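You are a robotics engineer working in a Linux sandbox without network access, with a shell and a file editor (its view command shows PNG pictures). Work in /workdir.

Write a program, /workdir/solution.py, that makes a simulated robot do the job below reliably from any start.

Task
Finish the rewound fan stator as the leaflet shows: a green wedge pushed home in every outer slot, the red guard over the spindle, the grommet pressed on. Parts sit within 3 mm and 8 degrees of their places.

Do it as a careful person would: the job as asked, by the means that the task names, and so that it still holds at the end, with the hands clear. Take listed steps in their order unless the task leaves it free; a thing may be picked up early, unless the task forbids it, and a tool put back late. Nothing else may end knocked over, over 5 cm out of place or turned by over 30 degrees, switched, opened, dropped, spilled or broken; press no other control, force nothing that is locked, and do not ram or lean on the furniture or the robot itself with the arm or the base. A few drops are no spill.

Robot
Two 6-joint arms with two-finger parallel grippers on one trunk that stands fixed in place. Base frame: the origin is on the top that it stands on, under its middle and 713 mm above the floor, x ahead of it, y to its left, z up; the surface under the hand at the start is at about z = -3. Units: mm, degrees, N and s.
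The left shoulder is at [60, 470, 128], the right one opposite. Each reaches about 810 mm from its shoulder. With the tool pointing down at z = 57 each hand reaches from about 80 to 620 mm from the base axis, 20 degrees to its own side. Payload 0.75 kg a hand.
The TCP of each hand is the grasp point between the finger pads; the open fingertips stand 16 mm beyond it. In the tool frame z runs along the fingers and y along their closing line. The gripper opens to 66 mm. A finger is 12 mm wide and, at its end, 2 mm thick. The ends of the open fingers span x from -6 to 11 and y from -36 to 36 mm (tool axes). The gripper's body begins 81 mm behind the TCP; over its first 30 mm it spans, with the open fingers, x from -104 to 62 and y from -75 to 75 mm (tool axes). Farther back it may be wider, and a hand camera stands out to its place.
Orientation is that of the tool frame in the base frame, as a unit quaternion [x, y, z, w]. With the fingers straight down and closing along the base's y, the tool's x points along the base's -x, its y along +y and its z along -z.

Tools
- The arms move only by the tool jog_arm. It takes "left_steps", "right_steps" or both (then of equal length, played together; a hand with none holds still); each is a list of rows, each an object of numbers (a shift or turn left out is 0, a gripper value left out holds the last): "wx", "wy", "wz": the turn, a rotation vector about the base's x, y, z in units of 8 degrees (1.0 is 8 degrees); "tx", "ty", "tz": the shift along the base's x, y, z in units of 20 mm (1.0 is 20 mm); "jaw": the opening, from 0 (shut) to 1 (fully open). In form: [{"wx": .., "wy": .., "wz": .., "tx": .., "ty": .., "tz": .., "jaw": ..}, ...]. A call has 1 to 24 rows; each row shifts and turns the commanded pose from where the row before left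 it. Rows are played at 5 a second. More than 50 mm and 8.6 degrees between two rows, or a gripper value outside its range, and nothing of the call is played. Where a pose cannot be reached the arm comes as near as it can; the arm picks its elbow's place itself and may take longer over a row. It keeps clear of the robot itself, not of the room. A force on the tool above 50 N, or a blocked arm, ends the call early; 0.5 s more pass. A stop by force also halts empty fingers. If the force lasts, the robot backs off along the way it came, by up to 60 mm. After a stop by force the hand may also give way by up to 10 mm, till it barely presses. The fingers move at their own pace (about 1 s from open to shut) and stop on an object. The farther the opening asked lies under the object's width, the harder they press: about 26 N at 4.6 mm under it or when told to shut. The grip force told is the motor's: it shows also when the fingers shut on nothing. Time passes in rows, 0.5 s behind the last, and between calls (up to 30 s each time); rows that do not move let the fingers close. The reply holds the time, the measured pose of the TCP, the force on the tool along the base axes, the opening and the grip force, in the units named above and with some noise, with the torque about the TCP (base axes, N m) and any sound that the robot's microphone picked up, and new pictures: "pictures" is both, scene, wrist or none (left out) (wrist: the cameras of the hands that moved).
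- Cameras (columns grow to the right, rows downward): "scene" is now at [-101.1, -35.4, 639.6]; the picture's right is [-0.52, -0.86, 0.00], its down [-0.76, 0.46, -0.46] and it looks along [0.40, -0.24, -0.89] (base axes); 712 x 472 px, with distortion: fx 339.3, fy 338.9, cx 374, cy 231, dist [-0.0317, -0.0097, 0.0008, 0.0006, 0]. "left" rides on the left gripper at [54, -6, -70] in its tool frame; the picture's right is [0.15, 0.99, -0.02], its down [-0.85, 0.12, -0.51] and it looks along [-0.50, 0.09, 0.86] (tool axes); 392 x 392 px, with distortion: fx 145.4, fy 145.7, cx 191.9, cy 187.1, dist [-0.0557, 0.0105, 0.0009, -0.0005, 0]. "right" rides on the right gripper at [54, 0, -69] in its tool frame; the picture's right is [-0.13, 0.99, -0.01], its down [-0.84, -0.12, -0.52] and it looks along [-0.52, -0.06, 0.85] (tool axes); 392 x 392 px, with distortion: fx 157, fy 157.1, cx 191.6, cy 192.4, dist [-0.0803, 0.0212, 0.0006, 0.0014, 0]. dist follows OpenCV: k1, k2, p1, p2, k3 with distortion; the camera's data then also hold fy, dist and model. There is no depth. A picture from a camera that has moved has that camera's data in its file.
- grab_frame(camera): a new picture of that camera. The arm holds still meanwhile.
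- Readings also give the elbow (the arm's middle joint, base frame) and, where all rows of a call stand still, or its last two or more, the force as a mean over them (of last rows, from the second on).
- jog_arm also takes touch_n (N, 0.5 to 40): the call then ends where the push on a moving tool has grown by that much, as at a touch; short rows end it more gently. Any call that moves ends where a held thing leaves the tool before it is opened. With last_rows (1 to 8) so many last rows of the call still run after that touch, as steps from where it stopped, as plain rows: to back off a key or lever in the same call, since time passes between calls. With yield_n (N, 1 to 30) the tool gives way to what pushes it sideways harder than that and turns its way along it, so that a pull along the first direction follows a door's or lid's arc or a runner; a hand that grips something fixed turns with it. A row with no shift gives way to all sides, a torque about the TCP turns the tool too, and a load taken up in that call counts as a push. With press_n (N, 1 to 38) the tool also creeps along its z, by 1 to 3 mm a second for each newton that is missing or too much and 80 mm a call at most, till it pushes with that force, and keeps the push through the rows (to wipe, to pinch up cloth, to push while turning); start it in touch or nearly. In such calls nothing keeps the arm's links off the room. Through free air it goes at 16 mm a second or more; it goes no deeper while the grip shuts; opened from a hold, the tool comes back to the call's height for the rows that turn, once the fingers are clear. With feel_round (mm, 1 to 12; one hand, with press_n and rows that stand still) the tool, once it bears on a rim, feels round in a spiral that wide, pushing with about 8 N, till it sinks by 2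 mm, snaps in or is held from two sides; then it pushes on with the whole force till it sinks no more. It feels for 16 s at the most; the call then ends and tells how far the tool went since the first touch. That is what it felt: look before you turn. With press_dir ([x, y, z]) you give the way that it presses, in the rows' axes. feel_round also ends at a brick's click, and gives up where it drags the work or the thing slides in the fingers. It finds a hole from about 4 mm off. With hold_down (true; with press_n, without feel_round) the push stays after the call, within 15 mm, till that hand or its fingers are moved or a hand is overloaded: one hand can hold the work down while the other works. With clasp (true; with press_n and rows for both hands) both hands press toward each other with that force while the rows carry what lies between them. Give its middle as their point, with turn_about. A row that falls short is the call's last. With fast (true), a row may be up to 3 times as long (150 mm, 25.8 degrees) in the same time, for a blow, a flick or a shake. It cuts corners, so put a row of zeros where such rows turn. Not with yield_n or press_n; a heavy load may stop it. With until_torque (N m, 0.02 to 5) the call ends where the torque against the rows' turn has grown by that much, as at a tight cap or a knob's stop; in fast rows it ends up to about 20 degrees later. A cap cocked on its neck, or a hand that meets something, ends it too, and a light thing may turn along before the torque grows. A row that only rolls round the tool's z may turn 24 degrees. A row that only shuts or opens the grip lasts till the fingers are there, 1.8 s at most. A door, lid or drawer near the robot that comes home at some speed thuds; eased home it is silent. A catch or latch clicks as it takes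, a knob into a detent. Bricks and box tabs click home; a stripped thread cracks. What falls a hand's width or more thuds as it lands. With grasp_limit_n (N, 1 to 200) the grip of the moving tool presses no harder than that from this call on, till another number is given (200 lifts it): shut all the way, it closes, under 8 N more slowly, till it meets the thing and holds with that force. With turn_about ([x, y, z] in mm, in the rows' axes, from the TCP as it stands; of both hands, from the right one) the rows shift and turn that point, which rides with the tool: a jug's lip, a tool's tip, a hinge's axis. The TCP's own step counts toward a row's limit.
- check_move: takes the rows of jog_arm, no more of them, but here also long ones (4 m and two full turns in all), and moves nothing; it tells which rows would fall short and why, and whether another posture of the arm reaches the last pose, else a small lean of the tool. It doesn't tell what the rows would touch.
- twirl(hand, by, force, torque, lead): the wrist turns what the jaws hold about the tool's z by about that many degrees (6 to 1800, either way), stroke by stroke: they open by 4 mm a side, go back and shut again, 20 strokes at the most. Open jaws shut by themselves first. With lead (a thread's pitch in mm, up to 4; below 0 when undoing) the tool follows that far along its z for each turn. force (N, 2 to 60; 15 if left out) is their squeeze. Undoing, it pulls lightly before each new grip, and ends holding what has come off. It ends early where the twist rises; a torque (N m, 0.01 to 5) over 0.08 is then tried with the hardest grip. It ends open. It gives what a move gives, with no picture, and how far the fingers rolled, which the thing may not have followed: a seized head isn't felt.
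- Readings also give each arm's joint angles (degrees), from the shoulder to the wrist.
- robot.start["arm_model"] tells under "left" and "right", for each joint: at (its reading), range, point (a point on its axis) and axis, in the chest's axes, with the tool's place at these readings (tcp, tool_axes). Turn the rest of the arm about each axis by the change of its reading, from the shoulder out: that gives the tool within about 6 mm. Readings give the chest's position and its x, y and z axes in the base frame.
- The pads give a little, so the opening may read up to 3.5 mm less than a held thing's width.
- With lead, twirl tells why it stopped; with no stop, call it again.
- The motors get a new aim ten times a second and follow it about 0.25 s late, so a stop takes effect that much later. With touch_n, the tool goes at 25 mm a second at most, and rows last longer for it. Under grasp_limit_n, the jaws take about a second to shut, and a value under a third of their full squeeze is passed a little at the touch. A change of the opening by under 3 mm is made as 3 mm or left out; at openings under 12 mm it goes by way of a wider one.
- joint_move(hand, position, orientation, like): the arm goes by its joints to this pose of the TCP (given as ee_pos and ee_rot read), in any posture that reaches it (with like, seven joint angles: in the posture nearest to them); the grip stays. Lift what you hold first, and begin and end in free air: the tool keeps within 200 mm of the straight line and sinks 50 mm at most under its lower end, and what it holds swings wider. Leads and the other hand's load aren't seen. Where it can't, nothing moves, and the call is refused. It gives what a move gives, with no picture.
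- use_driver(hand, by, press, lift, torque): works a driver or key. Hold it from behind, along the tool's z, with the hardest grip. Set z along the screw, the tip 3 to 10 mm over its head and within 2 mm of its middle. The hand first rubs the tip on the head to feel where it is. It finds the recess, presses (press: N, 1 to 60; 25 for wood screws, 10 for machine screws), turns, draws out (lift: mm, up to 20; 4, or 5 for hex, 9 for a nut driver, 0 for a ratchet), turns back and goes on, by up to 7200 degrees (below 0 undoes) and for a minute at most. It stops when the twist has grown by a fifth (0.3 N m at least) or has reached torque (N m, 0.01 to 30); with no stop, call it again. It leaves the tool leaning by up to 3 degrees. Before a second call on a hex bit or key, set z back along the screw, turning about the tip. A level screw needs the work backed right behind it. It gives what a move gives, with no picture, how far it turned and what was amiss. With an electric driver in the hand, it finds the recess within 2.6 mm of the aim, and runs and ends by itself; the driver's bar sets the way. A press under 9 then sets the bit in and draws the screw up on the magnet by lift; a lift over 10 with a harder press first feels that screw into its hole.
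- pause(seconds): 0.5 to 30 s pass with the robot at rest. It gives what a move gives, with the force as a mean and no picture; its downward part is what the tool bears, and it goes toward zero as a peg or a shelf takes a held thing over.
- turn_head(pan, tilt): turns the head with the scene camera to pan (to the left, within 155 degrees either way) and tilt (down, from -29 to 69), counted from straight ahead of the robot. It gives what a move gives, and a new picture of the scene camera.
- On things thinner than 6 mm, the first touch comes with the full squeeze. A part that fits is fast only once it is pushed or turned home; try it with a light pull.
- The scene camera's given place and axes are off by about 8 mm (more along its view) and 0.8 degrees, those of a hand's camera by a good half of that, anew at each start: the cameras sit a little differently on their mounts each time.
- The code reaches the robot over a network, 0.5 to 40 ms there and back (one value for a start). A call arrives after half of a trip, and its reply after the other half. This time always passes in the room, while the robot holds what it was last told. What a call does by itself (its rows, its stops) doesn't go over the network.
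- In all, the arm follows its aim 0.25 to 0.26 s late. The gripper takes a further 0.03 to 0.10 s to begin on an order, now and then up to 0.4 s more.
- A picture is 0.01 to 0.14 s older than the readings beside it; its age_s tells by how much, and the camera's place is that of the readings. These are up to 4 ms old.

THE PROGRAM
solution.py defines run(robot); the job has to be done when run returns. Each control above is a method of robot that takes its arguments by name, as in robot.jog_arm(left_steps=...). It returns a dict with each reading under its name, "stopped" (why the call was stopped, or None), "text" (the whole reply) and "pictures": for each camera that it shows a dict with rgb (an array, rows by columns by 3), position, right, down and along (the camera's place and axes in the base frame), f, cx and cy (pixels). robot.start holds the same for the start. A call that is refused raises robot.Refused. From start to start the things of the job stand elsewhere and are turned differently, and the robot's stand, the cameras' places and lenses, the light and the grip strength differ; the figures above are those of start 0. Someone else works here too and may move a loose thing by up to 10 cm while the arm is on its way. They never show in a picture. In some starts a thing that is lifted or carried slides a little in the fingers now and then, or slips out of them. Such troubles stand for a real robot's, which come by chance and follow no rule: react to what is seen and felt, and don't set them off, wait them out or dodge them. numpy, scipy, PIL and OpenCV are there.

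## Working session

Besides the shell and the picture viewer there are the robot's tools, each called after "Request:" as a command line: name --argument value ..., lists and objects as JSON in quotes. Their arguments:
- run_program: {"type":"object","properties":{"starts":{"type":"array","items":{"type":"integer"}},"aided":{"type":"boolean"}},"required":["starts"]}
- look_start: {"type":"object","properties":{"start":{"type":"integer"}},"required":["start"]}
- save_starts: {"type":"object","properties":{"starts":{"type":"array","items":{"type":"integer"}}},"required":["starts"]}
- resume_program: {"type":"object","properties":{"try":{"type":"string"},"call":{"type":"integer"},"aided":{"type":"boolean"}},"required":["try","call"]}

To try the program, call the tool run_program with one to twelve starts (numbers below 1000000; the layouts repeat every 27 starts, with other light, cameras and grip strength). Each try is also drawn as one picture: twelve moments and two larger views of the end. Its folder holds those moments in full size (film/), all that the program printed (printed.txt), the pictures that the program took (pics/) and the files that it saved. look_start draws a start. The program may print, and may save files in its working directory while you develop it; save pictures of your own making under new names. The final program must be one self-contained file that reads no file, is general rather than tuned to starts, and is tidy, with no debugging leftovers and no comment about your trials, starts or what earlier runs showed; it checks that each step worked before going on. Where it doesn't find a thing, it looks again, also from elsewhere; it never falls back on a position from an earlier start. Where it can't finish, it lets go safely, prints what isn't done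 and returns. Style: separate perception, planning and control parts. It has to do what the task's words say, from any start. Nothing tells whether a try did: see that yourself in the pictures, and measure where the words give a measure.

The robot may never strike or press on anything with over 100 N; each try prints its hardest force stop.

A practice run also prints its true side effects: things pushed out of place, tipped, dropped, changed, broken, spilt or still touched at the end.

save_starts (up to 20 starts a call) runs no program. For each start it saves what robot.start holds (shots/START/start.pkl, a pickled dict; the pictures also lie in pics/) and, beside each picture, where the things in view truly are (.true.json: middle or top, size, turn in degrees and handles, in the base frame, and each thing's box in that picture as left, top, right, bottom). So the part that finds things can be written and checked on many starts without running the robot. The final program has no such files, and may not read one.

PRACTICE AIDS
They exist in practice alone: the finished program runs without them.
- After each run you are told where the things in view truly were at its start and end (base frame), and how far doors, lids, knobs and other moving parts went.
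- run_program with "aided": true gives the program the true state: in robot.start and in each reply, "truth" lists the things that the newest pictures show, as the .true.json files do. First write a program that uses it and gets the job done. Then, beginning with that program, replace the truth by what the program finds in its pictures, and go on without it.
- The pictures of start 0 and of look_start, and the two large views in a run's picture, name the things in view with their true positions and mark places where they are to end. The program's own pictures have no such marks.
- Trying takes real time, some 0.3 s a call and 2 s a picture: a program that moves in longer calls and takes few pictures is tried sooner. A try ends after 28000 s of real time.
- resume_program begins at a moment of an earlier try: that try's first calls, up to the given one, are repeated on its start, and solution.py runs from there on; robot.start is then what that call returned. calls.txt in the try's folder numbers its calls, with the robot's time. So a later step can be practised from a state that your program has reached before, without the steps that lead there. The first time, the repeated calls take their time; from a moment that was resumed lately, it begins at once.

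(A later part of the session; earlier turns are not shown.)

```bash
cd /workdir && cat src/c_parts.py && sed -n 118,160p src/d_plan.py
```

```text
# ======================================================================================
# Perception: the loose parts
# ======================================================================================

def in_sight(picture, points, scale, margin=0.0):
    """Which points neither the work nor a finger hides."""
    clear = picture.finger_gap(points) > margin
    clear |= apply(inverse(picture.tool), points)[:, 2] < Fingers.TIP[2]
    return clear & ~behind_work(picture.eye / scale, points / scale)


def usual_colour(pictures, points, scale):
    colours = []
    for picture in pictures:
        pixels = picture.project(points)
        column, row = pixels[picture.frames(pixels) & in_sight(picture, points, scale, 3)].astype(int).T
        colours.append(picture.rgb[row, column])
    return np.median(unit(np.vstack(colours)), 0)


class WedgeSkin:
    """Small patches that cover a wedge.

    A wedge's frame has its origin at the nose, x along the width and z towards the head.
    """

    def __init__(self, scale, spacing=0.7):
        corners = np.array([(1, 1, 2), (-1, 1, 2), (-1, -1, 2), (1, -1, 2)]) / 2 * scale
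        nose = corners * (Kit.NOSE_WIDTH, Kit.NOSE_THICK, 0)
        neck = corners * (Kit.WEDGE_WIDTH, Kit.WEDGE_THICK, Kit.TAPER_LENGTH)
        head = corners * (Kit.WEDGE_WIDTH, Kit.WEDGE_THICK, Kit.WEDGE_LENGTH)
        faces = [(4, *head), (5, *nose[::-1])]
        faces += [(k, low[k - 1], low[k], high[k], high[k - 1])
                  for k in range(4) for low, high in ((nose, neck), (neck, head))]
        patches, numbers = [], []
        for number, a, b, c, d in faces:
            across, up = (2 + int(np.linalg.norm(edge) / spacing) for edge in (c - d, d - a))
            grid = np.linspace(np.linspace(a, b, across), np.linspace(d, c, across), up)
            quads = np.stack([grid[:-1, :-1], grid[:-1, 1:], grid[1:, 1:], grid[1:, :-1]])
            patches.append(quads.reshape(4, -1, 3))
            numbers += [number] * patches[-1].shape[1]
        self.length = Kit.WEDGE_LENGTH * scale
        self.patches = np.hstack(patches)
        self.centres = self.patches.mean(0)
        height = self.centres[:, 2] / self.length - 0.5
        self.shadings = np.c_[np.ones(len(numbers)), 2 * height, 4 * height ** 2, np.eye(6)[numbers]]


class WedgeSketch:
    """A wedge drawn into a window of one picture, with free shading, for comparing."""

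    def __init__(self, skin, picture, wedge, others, scale, blur, haze):
        self.skin, self.picture, self.blur = skin, picture, np.hypot(blur, haze)
        corners = picture.project(apply(wedge, skin.patches))
        first, second = corners[2] - corners[0], corners[3] - corners[1]
        areas = (first[:, 1] * second[:, 0] - first[:, 0] * second[:, 1]) / 2
        self.shown = ((areas > 0) & picture.frames(corners[0], 4)
                      & in_sight(picture, apply(wedge, skin.centres), scale))
        self.areas = areas[self.shown]
        self.usable = self.areas.sum() > 6
        if not self.usable:
            return
        pixels, margin = corners[0][self.shown], 2 + 2.5 * self.blur
        self.corner = np.maximum(pixels.min(0) - margin, 0).astype(int)
        self.size = np.minimum(pixels.max(0) + margin + 2, picture.size).astype(int) - self.corner
        grid = np.stack(np.meshgrid(*map(np.arange, self.size)), -1).reshape(-1, 2) + self.corner
        green = cv2.GaussianBlur(picture.green, (0, 0), haze) if haze else picture.green
        self.free = np.ones(len(grid), bool)
        for other in others:
            points = apply(other, skin.centres[::3])
            spots = picture.project(points)
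            near = ((spots > self.corner - 3) & (spots < self.corner + self.size + 3)).all(1)
            if near.any():
                spots = spots[near & in_sight(picture, points, scale)]
                self.free &= self._splat(spots, np.ones((len(spots), 1)))[:, 0] < 0.02
        self.seen = green[grid[self.free, 1], grid[self.free, 0]]
        self.layers = self.draw(wedge, skin.shadings)
        self.usable = self.layers[:, 0].sum() > 6

    def _splat(self, pixels, amounts):
        local = np.clip(pixels - self.corner, 0, self.size - 1.001)
        whole, count = local.astype(int), amounts.shape[1]
        image = np.zeros((*self.size[::-1], count))
        for step in itertools.product((0, 1), repeat=2):
            share = (1 - np.abs(local - whole - step)).prod(1)
            np.add.at(image, (whole[:, 1] + step[1], whole[:, 0] + step[0]), share[:, None] * amounts)
        return cv2.GaussianBlur(image, (0, 0), self.blur).reshape(-1, count)

    def draw(self, wedge, shadings):
        pixels = self.picture.project(apply(wedge, self.skin.centres[self.shown]))
        return self._splat(pixels, shadings[self.shown] * self.areas[:, None])[self.free]

    def compare(self, trials):
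        """The misfit, its change under each trial pose, and the share of the green explained."""
        layers, seen = self.layers, self.seen
        restraint = 0.15 * np.linalg.norm(layers[:, 0]) * np.eye(layers.shape[1])[1:]
        system, padding = np.vstack([layers, restraint]), np.zeros(len(restraint))
        solver = np.linalg.pinv(system)
        tones = solver @ np.r_[seen, padding]
        drawn = layers @ tones
        strength = drawn.sum() / layers[:, 0].sum()
        shading = (self.skin.shadings @ tones)[:, None]
        slopes = np.array([np.r_[self.draw(trial, shading)[:, 0] - drawn, padding] for trial in trials]).T
        slopes -= system @ (solver @ slopes)
        misfit = np.r_[seen, padding] - system @ tones
        floor = 2.0 ** 2 * len(seen)
        noise = 3 * np.sqrt((misfit @ misfit + floor) / len(seen))
        likeness = (seen @ seen - misfit @ misfit) / (seen @ seen + 0.25 * floor) * (strength > 6)
        return misfit / noise, slopes / noise, likeness


class WedgeFinder:
    """Finds wedges by their green, and measures them by drawing them into the pictures."""
    STANDING = np.array([3, 3, 0.2, 0.3 * DEG, 0.3 * DEG, 40 * DEG])
    FALLEN = np.array([3, 3, 5, 15 * DEG, 15 * DEG, 20 * DEG])
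    FAINT = 5.0

    def __init__(self, scale, pictures):
        self.scale, self.skin, self.blur = scale, WedgeSkin(scale), 1.1
        spots = np.array([(x + along, y, 0.5) for x, y in Kit.RACKS for along in (-16, 16)])
        white = usual_colour(pictures, (spots + Z_AXIS * Kit.RACK_TOP) * scale, scale)
        wood = usual_colour(pictures, spots * (1, 2.8, 1) * scale, scale)
        axis = np.cross(white, wood)
        self.green_axis = (axis / axis[1]).astype(np.float32)

    def _develop(self, pictures):
        for picture in pictures:
            if picture.green is None:
                unclipped = 2 * (248 - picture.rgb[..., 0])
                green = np.maximum(np.minimum(picture.rgb @ self.green_axis, unclipped), 0)
                picture.green = cv2.morphologyEx(green, cv2.MORPH_TOPHAT, np.ones((25, 25)))

    def measure(self, pictures, guess, spread, others=(), hazes=(2, 1, 0, 0, 0), pivot=None):
        """The pose near the guess that fits the pictures best, and how well (0 to 1)."""
        self._develop(pictures)
        pivot = Z_AXIS * self.skin.length / 2 if pivot is None else pivot
        twist, likeness = np.zeros(6), 0.0
        for haze in hazes:
            wedge = nudged(guess, twist * spread, pivot)
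            trials = [nudged(guess, (twist + step) * spread, pivot) for step in 0.01 * np.eye(6)]
            sketches = [WedgeSketch(self.skin, picture, wedge, others, self.scale, self.blur, haze)
                        for picture in pictures]
            results = [sketch.compare(trials) for sketch in sketches if sketch.usable]
            if not results:
                return wedge, 0.0
            misfits, slopes, likenesses = zip(*results)
            misfit, slopes = np.concatenate(misfits), np.vstack(slopes) / 0.01
            twist += np.linalg.solve(slopes.T @ slopes + np.eye(6), slopes.T @ misfit - twist)
            likeness = np.mean(likenesses)
        return nudged(guess, twist * spread, pivot), likeness

    def _green_space(self, pictures):
        """Points of a millimetre grid that look green from wherever they are seen."""
        points = []
        for picture in pictures:
            ridge = picture.green > np.maximum(2 * self.FAINT, 0.7 * ndimage.maximum_filter(picture.green, 5))
            rays = picture.rays(np.argwhere(ridge)[:, ::-1])
            rays = rays[rays[:, 2] < -0.5]
            depths = (np.arange(-9.0, 76) - picture.eye[2]) / rays[:, 2:]
            points.append((picture.eye + depths[..., None] * rays[:, None]).reshape(-1, 3))
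        points = np.unique(np.round(np.vstack(points)), axis=0)
        x, y, z = points.T / self.scale
        points = points[(z > ground_height(x, y)) & (y < 95) & (y > -220) & (np.abs(x) < 380)]
        hits, misses = np.zeros((2, len(points)))
        for picture in pictures:
            pixels = picture.project(points)
            framed = picture.frames(pixels)
            green = framed & (sample(picture.green, pixels) > self.FAINT)
            doubtful = np.flatnonzero(framed & ~green)
            hits += green
            misses[doubtful] += in_sight(picture, points[doubtful], self.scale, 2)
            keep = misses <= 2
            points, hits, misses = points[keep], hits[keep], misses[keep]
        return points[hits >= 3 + 3 * misses]

    def _guesses(self, cloud):
        """Likely poses, with their spread, of a wedge that fills a cloud of points."""
        middle = cloud.mean(0)
        along = np.linalg.svd(cloud - middle, full_matrices=False)[2][0]
        floor = min(0.0, ground_height(*middle[:2] / self.scale)) * self.scale
        head = cloud[np.abs(cloud[:, 2] - floor - self.skin.length + 6) < 4]
        guesses = []
        if len(head) > 20:
            guesses += [(flat_pose(*head.mean(0)[:2], floor, yaw * DEG), self.STANDING)
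                        for yaw in (90, 30, 150)]
        if abs(along[2]) < 0.96 or not guesses:
            level = unit(np.cross(Z_AXIS + 1e-3 * X_AXIS, along))
            lying = pose(middle, np.c_[level, np.cross(along, level), along])
            guesses += [(lying @ pose(axes=turn(X_AXIS * flip) @ turn(Z_AXIS * roll))
                         @ pose(-Z_AXIS * self.skin.length / 2), self.FALLEN)
                        for flip in (0, np.pi) for roll in (0, np.pi / 2)]
        return guesses

    def find_all(self, pictures, known=()):
        """Poses of all wedges that the pictures show, other than the known ones."""
        self._develop(pictures)
        points = self._green_space(pictures)
        for wedge in known:
            points = points[gap_to_rod(points, wedge, self.skin.length + 8) > 5]
        if not len(points):
            return []
        cells = tuple((points - points.min(0)).astype(int).T)
        filled = np.zeros(np.ptp(points, axis=0).astype(int) + 1, bool)
        filled[cells] = True
        labels = ndimage.label(filled, np.ones((3, 3, 3)))[0][cells]
        sizes = np.bincount(labels)
        guesses = [self._guesses(points[labels == label]) for label in np.argsort(-sizes)[:20]
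                   if sizes[label] > 60]
        rough, found = [options[0][0] for options in guesses], []
        for number, options in enumerate(guesses):
            others = [*known, *found, *rough[number + 1:]]
            results = [(*self.measure(pictures, guess, spread, others), spread is self.STANDING)
                       for guess, spread in options]
            wedge, likeness, _ = max(results, key=lambda result: result[1] + 0.05 * result[2])
            if likeness > 0.6:
                found.append(wedge)
            say('cloud', np.sort(sizes)[::-1][number], round(likeness, 2), wedge[:3, 3], wedge[:3, 2], wedge[:3, 1])  #D
        return found


class RoundFinder:
    """Finds the guard or the grommet by its round outline and the bore in its top.

    Such a part's frame has its origin in the middle of its underside.
    """
    RESTING = np.array([4, 4, 1.0, 2 * DEG, 2 * DEG, 0])

    def __init__(self, shape, scale):
        self.shape, self.scale = shape, scale
        around = ring(36)
        self.points = scale * np.vstack([shape.radius * around + shape.rim[0] * Z_AXIS,
                                         shape.radius * around + shape.rim[1] * Z_AXIS,
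                                         shape.bore * around[::2] + shape.height * Z_AXIS])
        self.outward = np.vstack([around, around, -around[::2]])
        self.sides = np.repeat([1, -1, 0], [36, 36, 18])

    def _edges(self, picture, part, reach):
        """For outline points in sight: their numbers, the edges found, normals, how many were due."""
        points, outward = apply(part, self.points), self.outward @ part[:3, :3].T
        pixels = picture.project(points)
        due = ((self.sides * ((picture.eye - points) * outward).sum(1) >= 0) & picture.frames(pixels, 5)
               & (picture.finger_gap(points) > 1 + 0.5 * reach))
        due &= (self.sides == 0) | in_sight(picture, points + Z_AXIS, self.scale)
        index = np.flatnonzero(due)
        normals = picture.normals(points[index], outward[index], part[:3, 2])
        found, clear = find_steps(picture.rgb @ self.shape.tint, pixels[index], normals, reach)
        bore = self.sides[index] == 0
        found[bore], clear[bore] = find_steps(picture.rgb[..., 0] * 2, pixels[index][bore], normals[bore], reach)
        return index[clear], found[clear], normals[clear], len(index)

    def measure(self, pictures, guess, spread=RESTING, reaches=(8, 5, 3, 2, 2)):
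        """The pose near the guess that fits the pictures best, and how well (0 to 1)."""
        pivot = Z_AXIS * self.scale * 0.7 * self.shape.height
        unknowns = np.zeros(8)

        def misfit(trial):
            points = apply(nudged(guess, trial[:6] * spread, pivot), self.points)
            bloom = 0.3 * np.where(self.sides == 0, *trial[6:])
            return np.concatenate([((found - picture.project(points[index])) * normals).sum(1) - bloom[index]
                                   for picture, (index, found, normals, _) in zip(pictures, edges)])

        for reach in reaches:
            part = nudged(guess, unknowns[:6] * spread, pivot)
            edges = [self._edges(picture, part, reach) for picture in pictures]
            unknowns, _ = robust_step(misfit, unknowns, np.zeros(8), np.eye(8), 0.3 * reach)
        fitting = (np.abs(misfit(unknowns)) < 1.0).sum()
        return nudged(guess, unknowns[:6] * spread, pivot), fitting / max(12, sum(edge[3] for edge in edges))

    def _likely_places(self, pictures, count):
        """Places where the pictures agree on a patch of the part's tint and size."""
        cell, places = 2.0, []
        x, y = np.meshgrid(np.arange(-400, 400, cell), np.arange(-240, 130, cell))
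        radius = self.shape.radius * self.scale / cell
        support = ndimage.maximum_filter(ground_height(x / self.scale, y / self.scale), int(radius))
        for level in np.unique(support):
            points = np.c_[x.ravel(), y.ravel(), np.full(x.size, (level + np.mean(self.shape.rim)) * self.scale)]
            votes, voters = np.zeros(x.shape), np.full(x.shape, 12.0)
            for picture in pictures:
                pixels = picture.project(points)
                seen = (picture.frames(pixels) & (picture.finger_gap(points) > 2)
                        & (unit(picture.eye - points)[:, 2] > 0.7)).reshape(x.shape)
                plan = sample(picture.rgb @ self.shape.tint, pixels).reshape(x.shape)
                for way in ring(12)[:, :2]:
                    inner, outer = (tuple(np.round(way * far).astype(int)) for far in (0.7 * radius, radius + 3))
                    both = np.roll(seen, inner, (0, 1)) & np.roll(seen, outer, (0, 1))
                    contrast = np.roll(plan, inner, (0, 1)) - np.roll(plan, outer, (0, 1))
                    votes += both * np.clip(contrast / 25, -1, 1)
                    voters += both
            score = votes / voters * (support == level)
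            peaks = (score == ndimage.maximum_filter(score, 9)) & (score > 0.25)
            places += zip(score[peaks], x[peaks], y[peaks], itertools.repeat(level * self.scale))
        return [place[1:] for place in sorted(places, reverse=True)[:count]]

    def find(self, pictures):
        """The part's pose, or None."""
        results = [self.measure(pictures, pose(place)) for place in self._likely_places(pictures, 4)]
        part, likeness = max(results, key=lambda result: result[1], default=(None, 0))
        say(self.shape.name, [(r[0][:3, 3], round(r[1], 2)) for r in results])  #D
        return part if likeness > 0.55 else None
                    info = cost, room, joints / DEG  #D
        if best.tool is None:
            raise Trouble("no pose of the hand is both clear and within reach")
        say('  best', *info, best.opening, best.tool[:3, 2])  #D
        return best

    def grasp_standing_wedge(self, wedge, depth):
        """By the faces of its head. One that stands free may be squared up by the fingers."""
        tip = apply(wedge, Z_AXIS * (Kit.WEDGE_LENGTH * self.tracker.scale - depth))
        free = self.bench.stands_free(wedge)
        options = [Grasp((skew / 14) ** 2 + (pitch / 6) ** 2 + (roll / (4 if free else 1.5)) ** 2 + (12 - opening) / 3,
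                         tool_at(tip, heading(wedge[:3, 0]) + (flip + skew) * DEG, pitch * DEG, roll * DEG), opening)
                   for flip, skew, pitch, roll, opening in itertools.product(
                       (0, 180), (0, 15, -15, 30, -30, 45, -45) if free else (0,),
                       (0, 6, -6, 12, -12, 20, -20), (0, 3, -3, 6, -6, 10, -10, 15, -15), (12, 9))]
        return self.best(options, wedge)

    def next_wedge(self, depth):
        """The standing wedge to take next, and how. Those that could topple go first."""
        choices = []
        for wedge in sorted(self.bench.loose_wedges, key=lambda each: (not self.bench.stands_free(each), -each[0, 3])):
            if tilt_of(wedge) < 15 * DEG:
                with contextlib.suppress(Trouble):
                    choices.append((wedge, self.grasp_standing_wedge(wedge, depth)))
                    if choices[-1][1].cost < 2:
                        break
        if not choices:
            raise Trouble("no wedge stands where it can be taken")
        return min(choices, key=lambda choice: choice[1].cost)

    def grasp_round_part(self, shape, part):
        """By its waist; the hand leans only where the reach demands it."""
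        tip = apply(part, Z_AXIS * shape.grip * self.tracker.scale)
        opening = 2 * shape.waist * self.tracker.scale + 12
        return self.best([Grasp((pitch / 10) ** 2, tool_at(tip, yaw * DEG, pitch * DEG), opening)
                          for yaw in range(0, 360, 15) for pitch in range(-40, 41, 5)], part)

    def present(self, seat, held, yaws, opening):
        """The seat, turned by whichever of the yaws suits the hand best for holding a part there."""
        seats = [raised(seat @ flat_pose(0, 0, 0, yaw), 10) for yaw in yaws]
        return raised(self.best([Grasp(0, each @ inverse(held), opening) for each in seats]).tool @ held, -10)

    def touch(self, place, yaws, opening):
```

```bash
cd /workdir && for r in 33 37; do grep -n -B6 -A12 TROUBLE runs/020_start$r/out.txt | grep -v -e follow -e route | cut -c1-170; grep -n "guard \[" runs/020_start$r/out.txt | cut -c1-250; done; cat dev/logtail.py; ls runs/020_start33 runs/020_start33/film
```

```text
549-347 STEP guard 719.1
550-347   best 2.407419921271468 8.237696782612346 [78.55 51.84 46.85 -2.97 64.43 -0.64] 40.180000347687255 [-0.25  0.07 -0.97]
553-349   look (41, 41) [ 196.33 -113.19    5.78] [ 0.08 -0.06] [-87.3    0.24]
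554-349  hover 0.11 [ 1.9   2.59 -0.  ]
555:349 TROUBLE the guard is no longer where it lay
49:16 guard [(array([-249.03,    8.26,    0.56]), 0.98), (array([-249.03,    8.26,    0.56]), 0.98), (array([-136.  , -224.  ,   -9.23]), 0.0), (array([-166.  , -226.  ,   -9.23]), 0.0)]
580:365 guard [(array([-231.27,  -16.74,    0.64]), 0.97), (array([-231.27,  -16.74,    0.64]), 0.97), (array([-231.27,  -16.74,    0.64]), 0.97), (array([-231.27,  -16.74,    0.63]), 0.97)]
540-337 STEP guard 702.1
541-337   best 0.5498924659238447 9.1956571877575 [69.96 51.16 45.75  4.03 78.77 -5.09] 39.983707226718096 [-0.08  0.02 -1.  ]
544-339   look (39, 39) [ 254.47 -168.07    6.48] [ 0.41 -0.21] [-91.49  -0.33]
545-339  hover 0.13 [-3.71  3.25  0.03]
546:339 TROUBLE the guard is no longer where it lay
49:16 guard [(array([-248.57,   -4.54,    0.74]), 0.98), (array([-155.63,   47.53,   -0.25]), 0.1), (array([-143.94,   47.58,   -0.05]), 0.13), (array([ 31.17, -48.94,  51.55]), 0.13)]
575:355 guard [(array([-248.23,  -34.89,    0.83]), 0.98), (array([-152.84,   47.72,   -0.08]), 0.11), (array([-135.27,   48.24,   -0.9 ]), 0.13), (array([133.78,  48.1 ,  -0.81]), 0.14)]


import pickle as _pickle
_OUT = open('out.txt', 'w')
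def say(*a): print(len(_LOG[0].items) - 1, *a, file=_OUT, flush=True)
class _Log:
    def __init__(s, robot):
        s.r = robot; s.items = [('start', {}, robot.start)]; s.tag = ''
        s.Refused = robot.Refused; s.start = robot.start; s.notes = []
    def __getattr__(s, n):
        f = getattr(s.r, n)
        def g(**k):
            import sys
            out = f(**k); fr = sys._getframe(1); names = []
            while fr is not None and fr.f_code.co_name != 'run':
                names.append(fr.f_code.co_name); fr = fr.f_back
            out['tag'] = s.tag; out['stack'] = names[::-1]
            out['state'] = _TR[0].state.copy() if _TR else None
            if _TR and out.get('pictures'): out['cov'] = _TR[0].covariance.copy()
            s.items.append((n, k, out))
            if out.get('stopped'): say('STOPPED', out['stopped'])
            if 'heard' in out['text'] and 'snap' not in out['text']: say('HEARD', out['text'].partition('heard')[2])
            return out
        return g
_TR = []; _LOG = []
_init = Tracker.__init__
def _tinit(self, *a, **k):
    _init(self, *a, **k); _TR[:] = [self]
Tracker.__init__ = _tinit
_run = run
def run(robot):
    np.set_printoptions(precision=2, suppress=True, linewidth=200, legacy='1.25')
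    r = _Log(robot); _LOG[:] = [r]
    try:
        _run(r)
    finally:
        _pickle.dump(r.items, open('log.pkl', 'wb'))
runs/020_start33:
calls.txt
film
film.png
log.pkl
out.txt
pics
printed.txt
solution.py

runs/020_start33/film:
00_0s.png
01_40s.png
02_86s.png
03_124s.png
04_177s.png
05_221s.png
06_309s.png
07_384s.png
08_526s.png
09_726s.png
10_812s.png
11_942s.png
```

View /workdir/runs/020_start33/film.png

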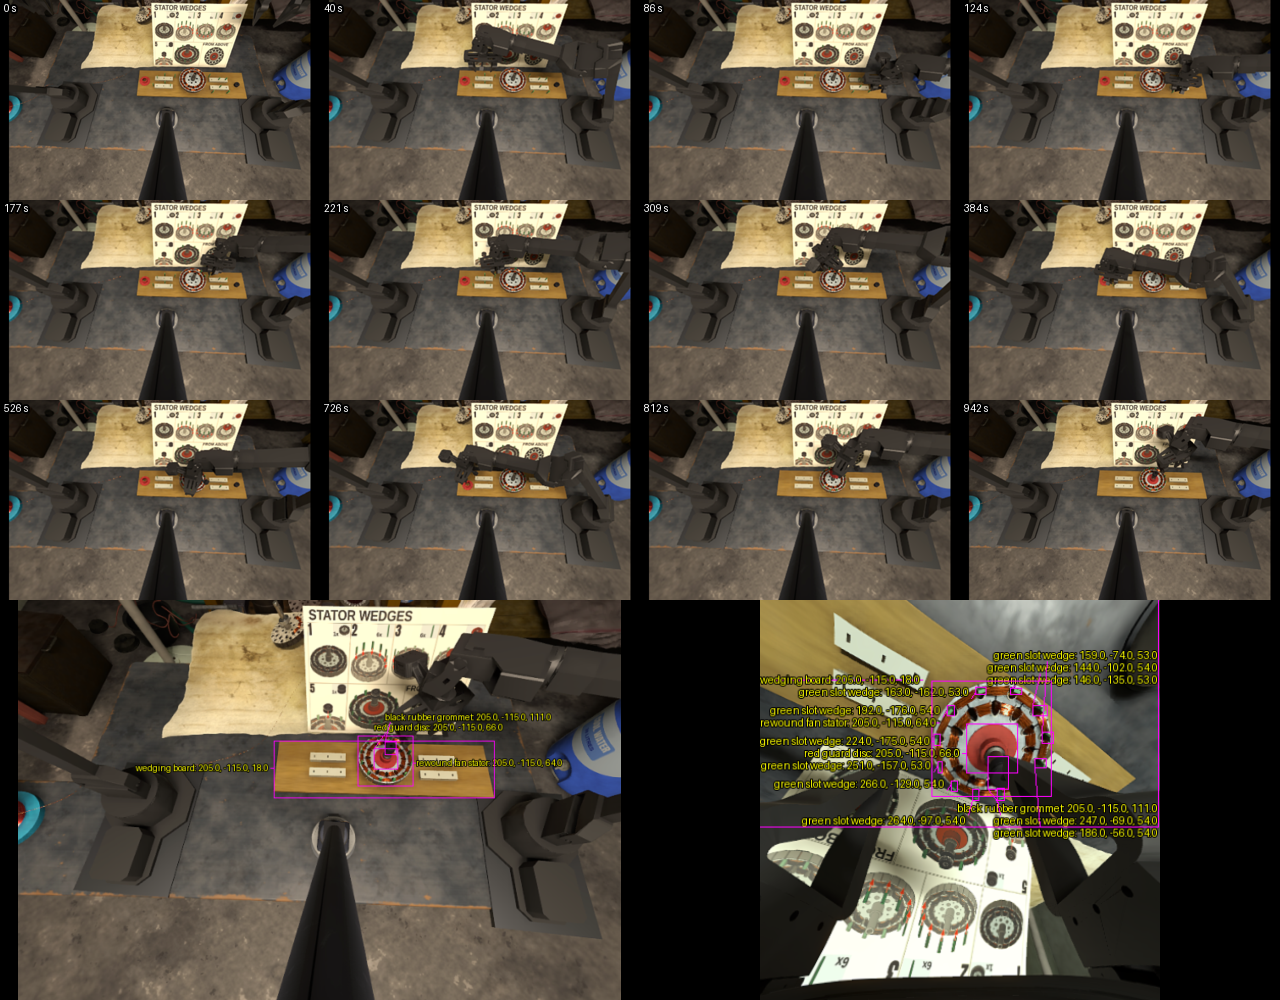

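```bash
cd /workdir && cat src/b_track.py
```

```text
# ======================================================================================
# Perception: pictures, and where the hand truly is against the board
# ======================================================================================

def sample(image, pixels):
    return ndimage.map_coordinates(image, [pixels[..., 1], pixels[..., 0]], order=1,
                                   mode="nearest")


class Picture:
    """One picture with its lens. The tracker moves its poses to the board's frame."""

    def __init__(self, data, chain=None, reading=None):
        self.rgb = cv2.GaussianBlur(np.asarray(data["rgb"], np.float32), (0, 0), 0.6)
        self.size = np.array(self.rgb.shape[1::-1])
        self.focal = np.array([data["f"], data.get("fy", data["f"])], float)
        self.centre = np.array([data["cx"], data["cy"]], float)
        self.distortion = np.array(data.get("dist", np.zeros(5)), float)
        self.lens = np.zeros(3)
        axes = Rotation.from_matrix(np.array([data["right"], data["down"], data["along"]]).T)
        self.camera = pose(data["position"], axes.as_matrix())
        self.tool = self.joints = self.opening = None
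        self.green = None
        if chain is not None:
            self.tool, self.joints = chain.pose_of(reading), chain.joints_of(reading)
            self.opening = reading[chain.side + "_opening"]

    @property
    def eye(self):
        return self.camera[:3, 3]

    def project(self, points):
        local = (points - self.eye) @ self.camera[:3, :3]
        depth = np.maximum(local[..., 2], 1e-3)
        x, y = local[..., 0] / depth, local[..., 1] / depth
        k1, k2, p1, p2, k3 = self.distortion
        r2 = np.minimum(x * x + y * y, 4.0)
        radial = 1 + r2 * (k1 + r2 * (k2 + r2 * k3))
        skew = 2 * np.clip(p1 * y + p2 * x, -0.02, 0.02)
        bent = np.stack([x * (radial + skew) + p2 * r2, y * (radial + skew) + p1 * r2], -1)
        return bent * self.focal * (1 + self.lens[0]) + self.centre + self.lens[1:]

    def rays(self, pixels):
        """Directions of the lines of sight through pixels."""
        local = np.c_[(pixels - self.centre) / self.focal, np.ones(len(pixels))]
        for _ in range(6):
            local[:, :2] += (pixels - self.project(apply(self.camera, local))) / self.focal
        return unit(local @ self.camera[:3, :3].T)

    def normals(self, points, outward, axis):
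        """Directions in the picture across edges that run round an axis, towards their outside."""
        pixels = self.project(points)
        along = unit(self.project(points + 0.1 * np.cross(axis, outward)) - pixels)
        across = np.c_[along[:, 1], -along[:, 0]]
        return across * np.sign(((self.project(points + 0.1 * outward) - pixels) * across).sum(1))[:, None]

    def frames(self, pixels, border=2):
        return ((pixels >= border) & (pixels <= self.size - 1 - border)).all(-1)

    def finger_gap(self, points):
        """How far (mm, at the fingertips) the lines of sight pass clear of the fingers."""
        if self.tool is None:
            return np.full(len(points), np.inf)
        to_tool = inverse(self.tool)
        eye = apply(to_tool, self.eye)

        def shadow(local):
            reach = (Fingers.TIP[2] - eye[2]) / np.maximum(local[..., 2:] - eye[2], 1e-3)
            return (eye + (local - eye) * reach)[..., :2]

        seen, gap = shadow(apply(to_tool, points)), np.inf
        outline = [Fingers.BACK + 45 * Fingers.BACK_RISE, Fingers.BACK, Fingers.FRONT,
                   Fingers.OUTER, Fingers.OUTER + 45 * Fingers.OUTER_RISE, Fingers.KNUCKLE]
        for side in (1, -1):
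            corners = shadow(Fingers.placed(outline, side, self.opening))
            along = unit(np.diff(corners[:5], axis=0))
            outward = side * np.c_[along[:, 1], -along[:, 0]]
            past = seen @ outward.T - (corners[:4] * outward).sum(1)
            past[:, 3] = np.minimum(past[:, 3], seen[:, 0] - corners[5, 0])
            gap = np.minimum(gap, past.max(1))
        return gap


def behind_cylinder(eye, points, radius, foot, top):
    """Which points an upright cylinder about the origin hides from the eye."""
    sight = eye - points
    enter, leave = (np.clip((z - points[:, 2]) / sight[:, 2], 0, 1) for z in (foot, top))
    nearest = -(points[:, :2] * sight[:, :2]).sum(1) / ((sight[:, :2] ** 2).sum(1) + 1e-9)
    passing = points[:, :2] + np.clip(nearest, enter, leave)[:, None] * sight[:, :2]
    return (leave > enter) & (np.hypot(*passing.T) < radius)


def behind_box(eye, points, low, high):
    sight = eye - points + 1e-9
    first, second = (low - points) / sight, (high - points) / sight
    enter, leave = np.minimum(first, second).max(1), np.maximum(first, second).min(1)
    return leave > np.maximum(enter, 0)


def behind_work(eye, points):
    """Which points the stator or a rack hides (all in the board's frame, at scale 1)."""
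    hidden = behind_cylinder(eye, points, Kit.CORE_RADIUS, Kit.CORE_FOOT, Kit.CORE_TOP)
    hidden |= behind_cylinder(eye, points, Kit.SPINDLE_RADIUS, Kit.CORE_TOP, Kit.SPINDLE_TOP)
    for centre in np.array(Kit.RACKS):
        hidden |= behind_box(eye, points, np.r_[centre - Kit.RACK_HALF, -1],
                             np.r_[centre + Kit.RACK_HALF, Kit.RACK_TOP])
    return hidden


def ground_height(x, y):
    """Height of the bench, board, rack or stator at places in the board's frame (scale 1)."""
    on_board = (np.abs(x) < Kit.BOARD_HALF[0]) & (np.abs(y) < Kit.BOARD_HALF[1])
    rack_x, rack_y = Kit.RACKS[-1]
    on_rack = ((np.abs(np.abs(x) - rack_x) < Kit.RACK_HALF[0])
               & (np.abs(np.abs(y) - rack_y) < Kit.RACK_HALF[1]))
    return np.select([np.hypot(x, y) < Kit.CORE_RADIUS, on_rack, on_board],
                     [Kit.CORE_TOP, Kit.RACK_TOP, 0.0], -Kit.BOARD_THICK)


def search_board(picture, around, reach, yaws, scale):
    """Best match of the board's pattern of warm and neutral colours: (score, x, y, yaw)."""
    cell = 4.0
    rgb = cv2.GaussianBlur(picture.rgb, (0, 0), 1.0)
    warmth = (rgb[..., 0] - rgb[..., 2]) / (rgb.sum(2) + 60)
    x, y = np.meshgrid(np.arange(-70, 71) * cell, np.arange(-23, 24) * cell)
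    height = ground_height(x / scale, y / scale)
    pattern = ((height == 0) | (height == Kit.CORE_TOP)).astype(np.float32)
    margin = int(reach / cell)
    wide = np.meshgrid(np.arange(-70 - margin, 71 + margin), np.arange(-23 - margin, 24 + margin))
    grid = np.stack([*wide, 0 * wide[0]], -1).reshape(-1, 3) * cell
    best = (-1.0,)
    for yaw in yaws:
        frame = flat_pose(*around, yaw)
        points = apply(frame, grid)
        pixels = picture.project(points)
        seen = picture.frames(pixels) & (picture.finger_gap(points) > 0)
        if seen.sum() < 100:
            continue
        plan = sample(warmth, pixels)
        plan[~seen] = np.percentile(plan[seen], [20, 90]).mean()
        eye = apply(inverse(frame), picture.eye)
        face = -eye[:2] * Kit.CORE_TOP / (eye[2] / scale - Kit.CORE_TOP)
        steel = np.hypot(x - face[0], y - face[1]) < 34 * eye[2] / (eye[2] / scale - Kit.CORE_TOP)
        scores = cv2.matchTemplate(plan.reshape(wide[0].shape), pattern * ~steel,
                                   cv2.TM_CCOEFF_NORMED)
        _, score, _, (column, row) = cv2.minMaxLoc(scores)
        place = apply(frame, [(column - margin) * cell, (row - margin) * cell, 0])
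        best = max(best, (score, place[0], place[1], yaw))
    return best


def find_steps(image, pixels, normals, reach):
    """Strongest fall of the image along each normal: its pixel, and whether it is clear."""
    offsets = np.arange(-reach - 1, reach + 1.01, 0.5)
    profiles = sample(image, pixels[:, None] + offsets[None, :, None] * normals[:, None])
    falls = profiles[:, :-4] - profiles[:, 4:]
    peak, rows = falls.argmax(1), np.arange(len(pixels))
    clear = (peak > 0) & (peak < falls.shape[1] - 1) & (falls[rows, peak] > 8)
    peak = np.clip(peak, 1, falls.shape[1] - 2)
    before, at, after = (falls[rows, peak + k] for k in (-1, 0, 1))
    shift = offsets[peak + 2] + 0.25 * (before - after) / np.minimum(before - 2 * at + after, -1e-6)
    return pixels + shift[:, None] * normals, clear


def robust_step(misfit, state, mean, covariance, tolerance):
    """One Gauss-Newton update from a prior that discounts outliers: new state and covariance."""
    sizes = np.sqrt(np.diag(covariance))
    base = misfit(state)
    slopes = np.array([base - misfit(state + step) for step in np.diag(sizes) * 1e-3]).T * 1e3
    prior = np.linalg.inv(covariance / np.outer(sizes, sizes))
    pull, step = prior @ ((mean - state) / sizes), np.zeros(len(state))
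    noise = max(0.45, tolerance)
    for widen in (3, 2, 1.5, 1, 1, 1):
        weights = (1 + ((base - slopes @ step) / (tolerance * widen)) ** 2) ** -2 / noise ** 2
        information = prior + slopes.T @ (slopes * weights[:, None])
        step = np.linalg.solve(information, pull + slopes.T @ (weights * base))
    spread = np.linalg.inv(information) * np.outer(sizes, sizes)
    return state + step * sizes, (spread + spread.T) / 2


class Outline:
    """Points on the edges of board, racks and stator, with the way to their darker side."""
    BOARD, RACK, HOLE, RIM, BORE = range(5)

    def __init__(self):
        pieces = self._rectangle((0, 0), Kit.BOARD_HALF, Kit.BOARD_EDGE, (50, 14), self.BOARD)
        for centre in Kit.RACKS:
            pieces += self._rectangle(centre, Kit.RACK_HALF, Kit.RACK_TOP, (16, 6), self.RACK)
        face, top = Z_AXIS * Kit.CORE_TOP, Z_AXIS * Kit.SPINDLE_TOP
        for centre in Kit.HOLES:
            pieces.append((face + centre + Kit.HOLE_RADIUS * ring(12), -ring(12), self.HOLE))
        rim = ring(72, 2.5 * DEG)
        pieces.append((face + Kit.CORE_RADIUS * rim, rim, self.RIM))
        pieces.append((top + Kit.BORE_RADIUS * ring(8), -ring(8), self.BORE))
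        self.points = np.vstack([piece[0] for piece in pieces])
        self.outward = np.vstack([piece[1] for piece in pieces])
        self.kinds = np.concatenate([np.full(len(piece[0]), piece[2]) for piece in pieces])

    @staticmethod
    def _rectangle(centre, half, height, counts, kind):
        pieces = []
        for along, side in itertools.product((0, 1), (1, -1)):
            outward = side * np.eye(3)[1 - along]
            span = np.linspace(3 - half[along], half[along] - 3, counts[along])
            points = (*centre, height) + outward * half[1 - along] + np.outer(span, np.eye(3)[along])
            pieces.append((points, np.tile(outward, (len(span), 1)), kind))
        return pieces

    def plain_from(self, eye):
        """Which points show as clean outlines from this place in the board's frame."""
        sight = eye - self.points
        facing = (sight * self.outward).sum(1) / sight[:, 2]
        low = self.kinds <= self.RACK
        spoilt = low & (facing > 0) | (self.kinds == self.RIM) & (facing < -0.15)
        spoilt |= low & behind_cylinder(eye, self.points, Kit.CORE_RADIUS + 3, Kit.CORE_FOOT - 5,
                                        Kit.COIL_TOP)
        spoilt |= (self.kinds != self.BORE) & behind_cylinder(
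            eye, self.points, Kit.HUB_RADIUS + 2, Kit.CORE_TOP, Kit.SPINDLE_TOP + 2)
        return ~spoilt


class Tracker:
    """A Kalman filter on the arm's errors, the hand camera's mount and the work's pose.

    Every picture of the hand camera is matched to the work's outline, which tells where
    the tool truly is; between pictures the corrected joint readings carry that on.
    All poses that it gives and takes are in the board's frame.
    """
    JOINTS, FLEX, MOUNT, LENS = slice(0, 6), slice(6, 9), slice(9, 15), slice(15, 18)
    BLOOM, BOARD, SCALE, STATOR, PLAY = slice(18, 20), slice(20, 24), 24, slice(25, 28), slice(28, 34)
    SPREAD = np.r_[np.array([1.2, 1, 1.2, 3, 3, 3]) * DEG, [0.15 * DEG] * 3, [6] * 3, [0.6 * DEG] * 3,
                   0.004, 0.5, 0.5, 0.2, 0.2, 20, 20, 8, 4 * DEG, 0.05, 0.2, 0.2, 2 * DEG,
                   [0.3] * 3, [0.12 * DEG] * 3]

    def __init__(self, chain, picture, board):
        self.chain, self.outline = chain, Outline()
        self.mount = inverse(picture.tool) @ picture.camera
        self.state = np.zeros(len(self.SPREAD))
        self.state[self.BOARD], self.state[self.SCALE], self.state[self.BLOOM] = board, 1.06, 0.2
        self.first_guess = self.state.copy()
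        self.covariance = np.diag(self.SPREAD ** 2)
        self.last_joints = picture.joints
        self.covered = set()

    @property
    def scale(self):
        return self.state[self.SCALE]

    @property
    def board(self):
        return flat_pose(*self.state[self.BOARD])

    @property
    def stator(self):
        x, y, yaw = self.state[self.STATOR]
        return flat_pose(x, y, 0, yaw)

    def _joint_errors(self, joints, state):
        errors = state[self.JOINTS].copy()
        errors[2:5] += state[self.FLEX] * (self.chain.gravity(joints)[2:5] - (3.9, 0, 0))
        return errors

    def tool(self, joints, state=None):
        """Where the tool truly is at these joint readings."""
        state = self.state if state is None else state
        true_joints = joints + self._joint_errors(joints, state)
        return (inverse(flat_pose(*state[self.BOARD])) @ self.chain.forward(true_joints)
                @ nudge(state[self.PLAY]))

    def joints_for(self, goal, near=None):
        """The joint readings at which the tool truly is at the goal, or None."""
        true_joints = self.chain.solve(self.board @ goal @ inverse(nudge(self.state[self.PLAY])), near)
        if true_joints is None:
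            return None
        return true_joints - self._joint_errors(true_joints - self.state[self.JOINTS], self.state)

    def place(self, picture, state=None):
        """Give a picture of the hand camera its corrected poses."""
        state = self.state if state is None else state
        picture.tool = self.tool(picture.joints, state)
        picture.camera = picture.tool @ self.mount @ nudge(state[self.MOUNT])
        picture.lens = state[self.LENS].copy()

    def loosen(self, shift, yaw, stator_yaw):
        """Allow for the work having moved by about this much."""
        index = np.r_[self.BOARD, self.STATOR]
        self.covariance[index, index] += np.square([shift, shift, 0, yaw, 0.05, 0.05, stator_yaw])

    def _outline_points(self, state, index, outward=0.0):
        points = (self.outline.points[index] + outward * self.outline.outward[index])
        points = points * state[self.SCALE]
        x, y, yaw = state[self.STATOR]
        turning = self.outline.kinds[index] >= Outline.HOLE
        points[turning] = apply(flat_pose(x, y, 0, yaw), points[turning])
        return points

    def _match_outline(self, picture, state, reach):
        """Edges near the expected outline: their misfit by state, and how many were due."""
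        self.place(picture, state)
        index = np.flatnonzero(self.outline.plain_from(picture.eye / state[self.SCALE])
                               & ~np.isin(self.outline.kinds, list(self.covered)))
        points = self._outline_points(state, index)
        pixels = picture.project(points)
        due = picture.frames(pixels, 5) & (picture.finger_gap(points) > 1.5 + 0.7 * reach)
        index, points, pixels = index[due], points[due], pixels[due]
        normals = picture.normals(points, self._outline_points(state, index, 1.0) - points, Z_AXIS)
        wooden = self.outline.kinds[index] == Outline.BOARD
        found, clear = find_steps(picture.rgb[..., 2], pixels, normals, reach)
        found[wooden], clear[wooden] = find_steps(picture.rgb[..., 0] - picture.rgb[..., 2],
                                                  pixels[wooden], normals[wooden], reach)

        def misfit(trial):
            self.place(picture, trial)
            expected = picture.project(self._outline_points(trial, index[clear]))
            bloom = np.where(wooden[clear], *trial[self.BLOOM])
            return ((found[clear] - expected) * normals[clear]).sum(1) - bloom
        return misfit, len(index)

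    def _stator_turn(self, picture):
        """How far the dark holes in the stator's face show it to have been turned."""
        self.place(picture)
        angles = np.arange(-25, 26) * DEG
        spots = np.vstack([hole + 3 * ring(6) + Z_AXIS * Kit.CORE_TOP for hole in Kit.HOLES])
        points = np.vstack([apply(self.stator @ flat_pose(0, 0, 0.1, angle), spots * self.scale) for angle in angles])
        pixels = picture.project(points)
        seen = (picture.frames(pixels) & (picture.finger_gap(points) > 2)
                & ~behind_work(picture.eye / self.scale, points / self.scale)).reshape(len(angles), -1)
        if Outline.HOLE in self.covered or seen.sum(1).min() < 12:
            return 0.0
        light = np.average(sample(picture.rgb[..., 2], pixels).reshape(seen.shape), 1, seen)
        return angles[light.argmin()] * (light.min() < 0.5 * light[len(angles) // 2] - 10)

    def absorb(self, picture, reaches=(5, 3, 2), guess=None, fewest=30):
        """Learn from a picture of the hand camera. False if the work isn't where expected."""
        moved = np.abs(picture.joints - self.last_joints).max()
        fading = np.ones(len(self.state))
        fading[self.PLAY] = 0.9 * np.exp(-moved / (25 * DEG))
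        mean = self.state * fading
        prior = self.covariance * np.outer(fading, fading) + np.diag((1 - fading ** 2) * self.SPREAD ** 2)
        state = mean if guess is None else guess
        for reach in reaches:
            misfit, due = self._match_outline(picture, state, reach)
            state, covariance = robust_step(misfit, state, mean, prior, 0.25 * reach)
        fitting = (np.abs(misfit(state)) < 0.7).sum()
        picture.quality = (int(fitting), due)  #D
        accepted = fitting >= max(fewest, 0.55 * (due - 8))
        if accepted:
            self.state, self.covariance, self.last_joints = state, covariance, picture.joints
        self.place(picture)
        return accepted

    def follow_stator(self, picture):
        """After a picture was absorbed: catch up with a larger turn of the stator."""
        turned = self._stator_turn(picture)
        if abs(turned) > 3.5 * DEG:
            say('NOTE stator turned', turned / DEG)  #D
            self.state[self.STATOR] += Z_AXIS * turned
            self.loosen(0, 0, 3 * DEG)
            self.absorb(picture)

    def catch(self, picture):
        """As absorb, for when the work may be some centimetres from where it is expected."""
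        if self.absorb(picture, (10, 7, 5, 3, 2)):
            return True
        score, x, y, yaw = search_board(picture, (0, 0, 0), 120, np.arange(-30, 31, 2) * DEG, self.scale)
        if score < 0.3:
            return False
        guess = self.state.copy()
        guess[self.BOARD] = *apply(self.board, (x, y, 0)), guess[self.BOARD][3] + yaw
        return self.absorb(picture, (14, 10, 7, 5, 5, 3, 2), guess)

    def revise(self, pictures):
        """Go through the first pictures again, now that it is known how to read them."""
        guess, self.state = self.state, self.first_guess.copy()
        self.covariance = np.diag(self.SPREAD ** 2)
        taken = [picture for picture in pictures if self.absorb(picture, (4, 2), guess)]
        for picture in taken:
            self.place(picture)
        return taken

    def absorb_fingers(self, pictures):
        """Find the fingers' outline in the mean of pictures taken at one opening."""
        picture, strokes = pictures[-1], []
        darkness = -np.mean([each.rgb.mean(2) for each in pictures], 0)
        opening = np.mean([each.opening for each in pictures])
        for side, (start, end, count) in itertools.product((1, -1), [
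                (Fingers.OUTER + 35 * Fingers.OUTER_RISE, Fingers.OUTER, 14),
                (Fingers.FRONT, Fingers.BACK, 5),
                (Fingers.BACK, Fingers.BACK + 45 * Fingers.BACK_RISE, 14)]):
            points = Fingers.placed(np.linspace(start, end, count + 2)[1:-1], side, opening)
            strokes.append((points, points + 0.1 * side * unit(points[-1] - points[0])))
        points, ahead = (np.vstack(part) for part in zip(*strokes))
        state = self.state
        for reach in (7, 4, 2):
            self.place(picture, state)
            pixels = picture.project(apply(picture.tool, points))
            along = unit(picture.project(apply(picture.tool, ahead)) - pixels)
            normals = np.c_[-along[:, 1], along[:, 0]]
            found, clear = find_steps(darkness, pixels, normals, reach)

            def misfit(trial):
                self.place(picture, trial)
                return ((found - picture.project(apply(picture.tool, points))) * normals).sum(1)[clear]
            state, covariance = robust_step(misfit, state, self.state, self.covariance, 0.25 * reach)
        accepted = (np.abs(misfit(state)) < 0.8).sum() > 0.6 * len(points)
        say('fingers', (np.abs(misfit(state)) < 0.8).sum(), np.median(np.abs(misfit(state))))  #D
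        if accepted:
            self.state, self.covariance = state, covariance
        return accepted
```

```bash
cd /workdir && cat dev/t8.py dev/ed.py dev/build.py dev/show.py dev/tr.py; cat dev/seg.sh
```

```text
exec(open('solution.py').read().split('import pickle as _pickle')[0])
import pickle,time,sys
np.set_printoptions(precision=2,suppress=True,linewidth=200,legacy="1.25"); say=print
def job_at(run):
    L=pickle.load(open(f'runs/{run}/log.pkl','rb')); st=L[0][2]; ch=Chain(st,'right')
    j=Job.__new__(Job); j.tracker=tr=Tracker(ch,Picture(st['pictures']['right'],ch,st),(0,0,0,0)); j.bench=Bench(tr); j.planner=Planner(tr,j.bench); j.done=set()
    def pic(i,after=True):
        o=L[i][2]; p=Picture(o['pictures']['right'],ch,o); tr.state=L[min(max(i+after,first),len(L)-1)][2]['state'].copy(); tr.covariance=o['cov'].copy(); tr.last_joints=p.joints; tr.place(p); return p
    S=[i for i,(n,k,o) in enumerate(L) if o.get('tag')=='survey' and o['pictures']]; first=S[-1]+1
    P=[pic(i) for i in S]; j.scale=tr.scale; j.wedge_finder=WedgeFinder(tr.scale,P); j.finders={s:RoundFinder(s,tr.scale) for s in (Kit.GUARD,Kit.GROMMET)}
    return j,L,pic,P
if __name__=='__main__':
  for run in ('017_start7','017_start4','017_start5'):
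    j,L,pic,P=job_at(run); I=[i for i in range(20,300) if 'right' in L[i][2].get('pictures',{})]
    print([(i,round(t/DEG)) for i in I if (t:=j.tracker._stator_turn(pic(i)))])
    if run=='017_start4':
        Q=[pic(i) for i in I if L[i][2]['tag']=='again'][:11]; t=time.time()
        for n in range(3,7): j.wedge_proud(n,Q)
        print(time.time()-t)
class Ed:
    def __init__(s,f): s.f='/workdir/src/'+f; s.s=open(s.f).read()
    def __call__(s,a,b,n=1):
        assert s.s.count(a)==n,(a,s.s.count(a)); s.s=s.s.replace(a,b); open(s.f,'w').write(s.s)
    def between(s,a,b,new):
        i=s.s.index(a); j=s.s.index(b,i) if b else len(s.s); s.s=s.s[:i]+new+s.s[j:]; open(s.f,'w').write(s.s)
import sys
parts=[open(f'/workdir/src/{f}.py').read().strip('\n') for f in ['a_head','b_track','c_parts','d_plan','e_control','f_job']]
s='\n\n\n'.join(parts)+'\n'
exec(compile(s,'check','exec'),{})
if 'final' in sys.argv: s=''.join(l for l in s.splitlines(True) if not l.rstrip().endswith('#D'))
else: s+=''.join(open(f).read() for f in sys.argv[1:])+open('/workdir/dev/logtail.py').read()
compile(s,'solution.py','exec'); open('/workdir/solution.py','w').write(s); print(len(s.splitlines()),'lines')
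# usage: show.py run out cols scale x0,y0,x1,y1 call...
import sys,pickle,numpy as np,cv2
run,out,cols,sc,box=sys.argv[1:6]; cols=int(cols); sc=float(sc); x0,y0,x1,y1=map(int,box.split(','))
L=pickle.load(open(f'runs/{run}/log.pkl','rb')); ims=[]
for c in sys.argv[6:]:
    for cam,p in L[int(c)][2]['pictures'].items():
        im=cv2.resize(np.asarray(p['rgb'],np.uint8)[y0:y1,x0:x1,::-1],None,fx=sc,fy=sc,interpolation=cv2.INTER_CUBIC)
        cv2.putText(im,c,(2,12),0,.45,(0,255,255)); ims.append(im)
while len(ims)%cols: ims.append(ims[0]*0)
cv2.imwrite(out,np.vstack([np.hstack(ims[i:i+cols]) for i in range(0,len(ims),cols)]))
import sys,pickle
L=pickle.load(open(f'runs/{sys.argv[1]}/log.pkl','rb'))
for i in range(int(sys.argv[2]),min(len(L),int(sys.argv[3])+1)):
    o=L[i][2]
    T=[(t['centre'],t['yaw'],t['tilt']) for t in o.get('truth') or [] if 'green' in t['name'] and t['tilt']>2]
    if T: print(i,o['right_ee_pos'],o['right_opening'],T)
#!/bin/bash
# seg.sh run from to [exclude]
awk -v a=$2 -v b=$3 '$1>=a && $1<=b' runs/$1/out.txt | grep -v "${4:-follow\|shift\|cloud\| look\| aim\|route}" | sed 's/  */ /g' | cut -c1-${5:-125}
```

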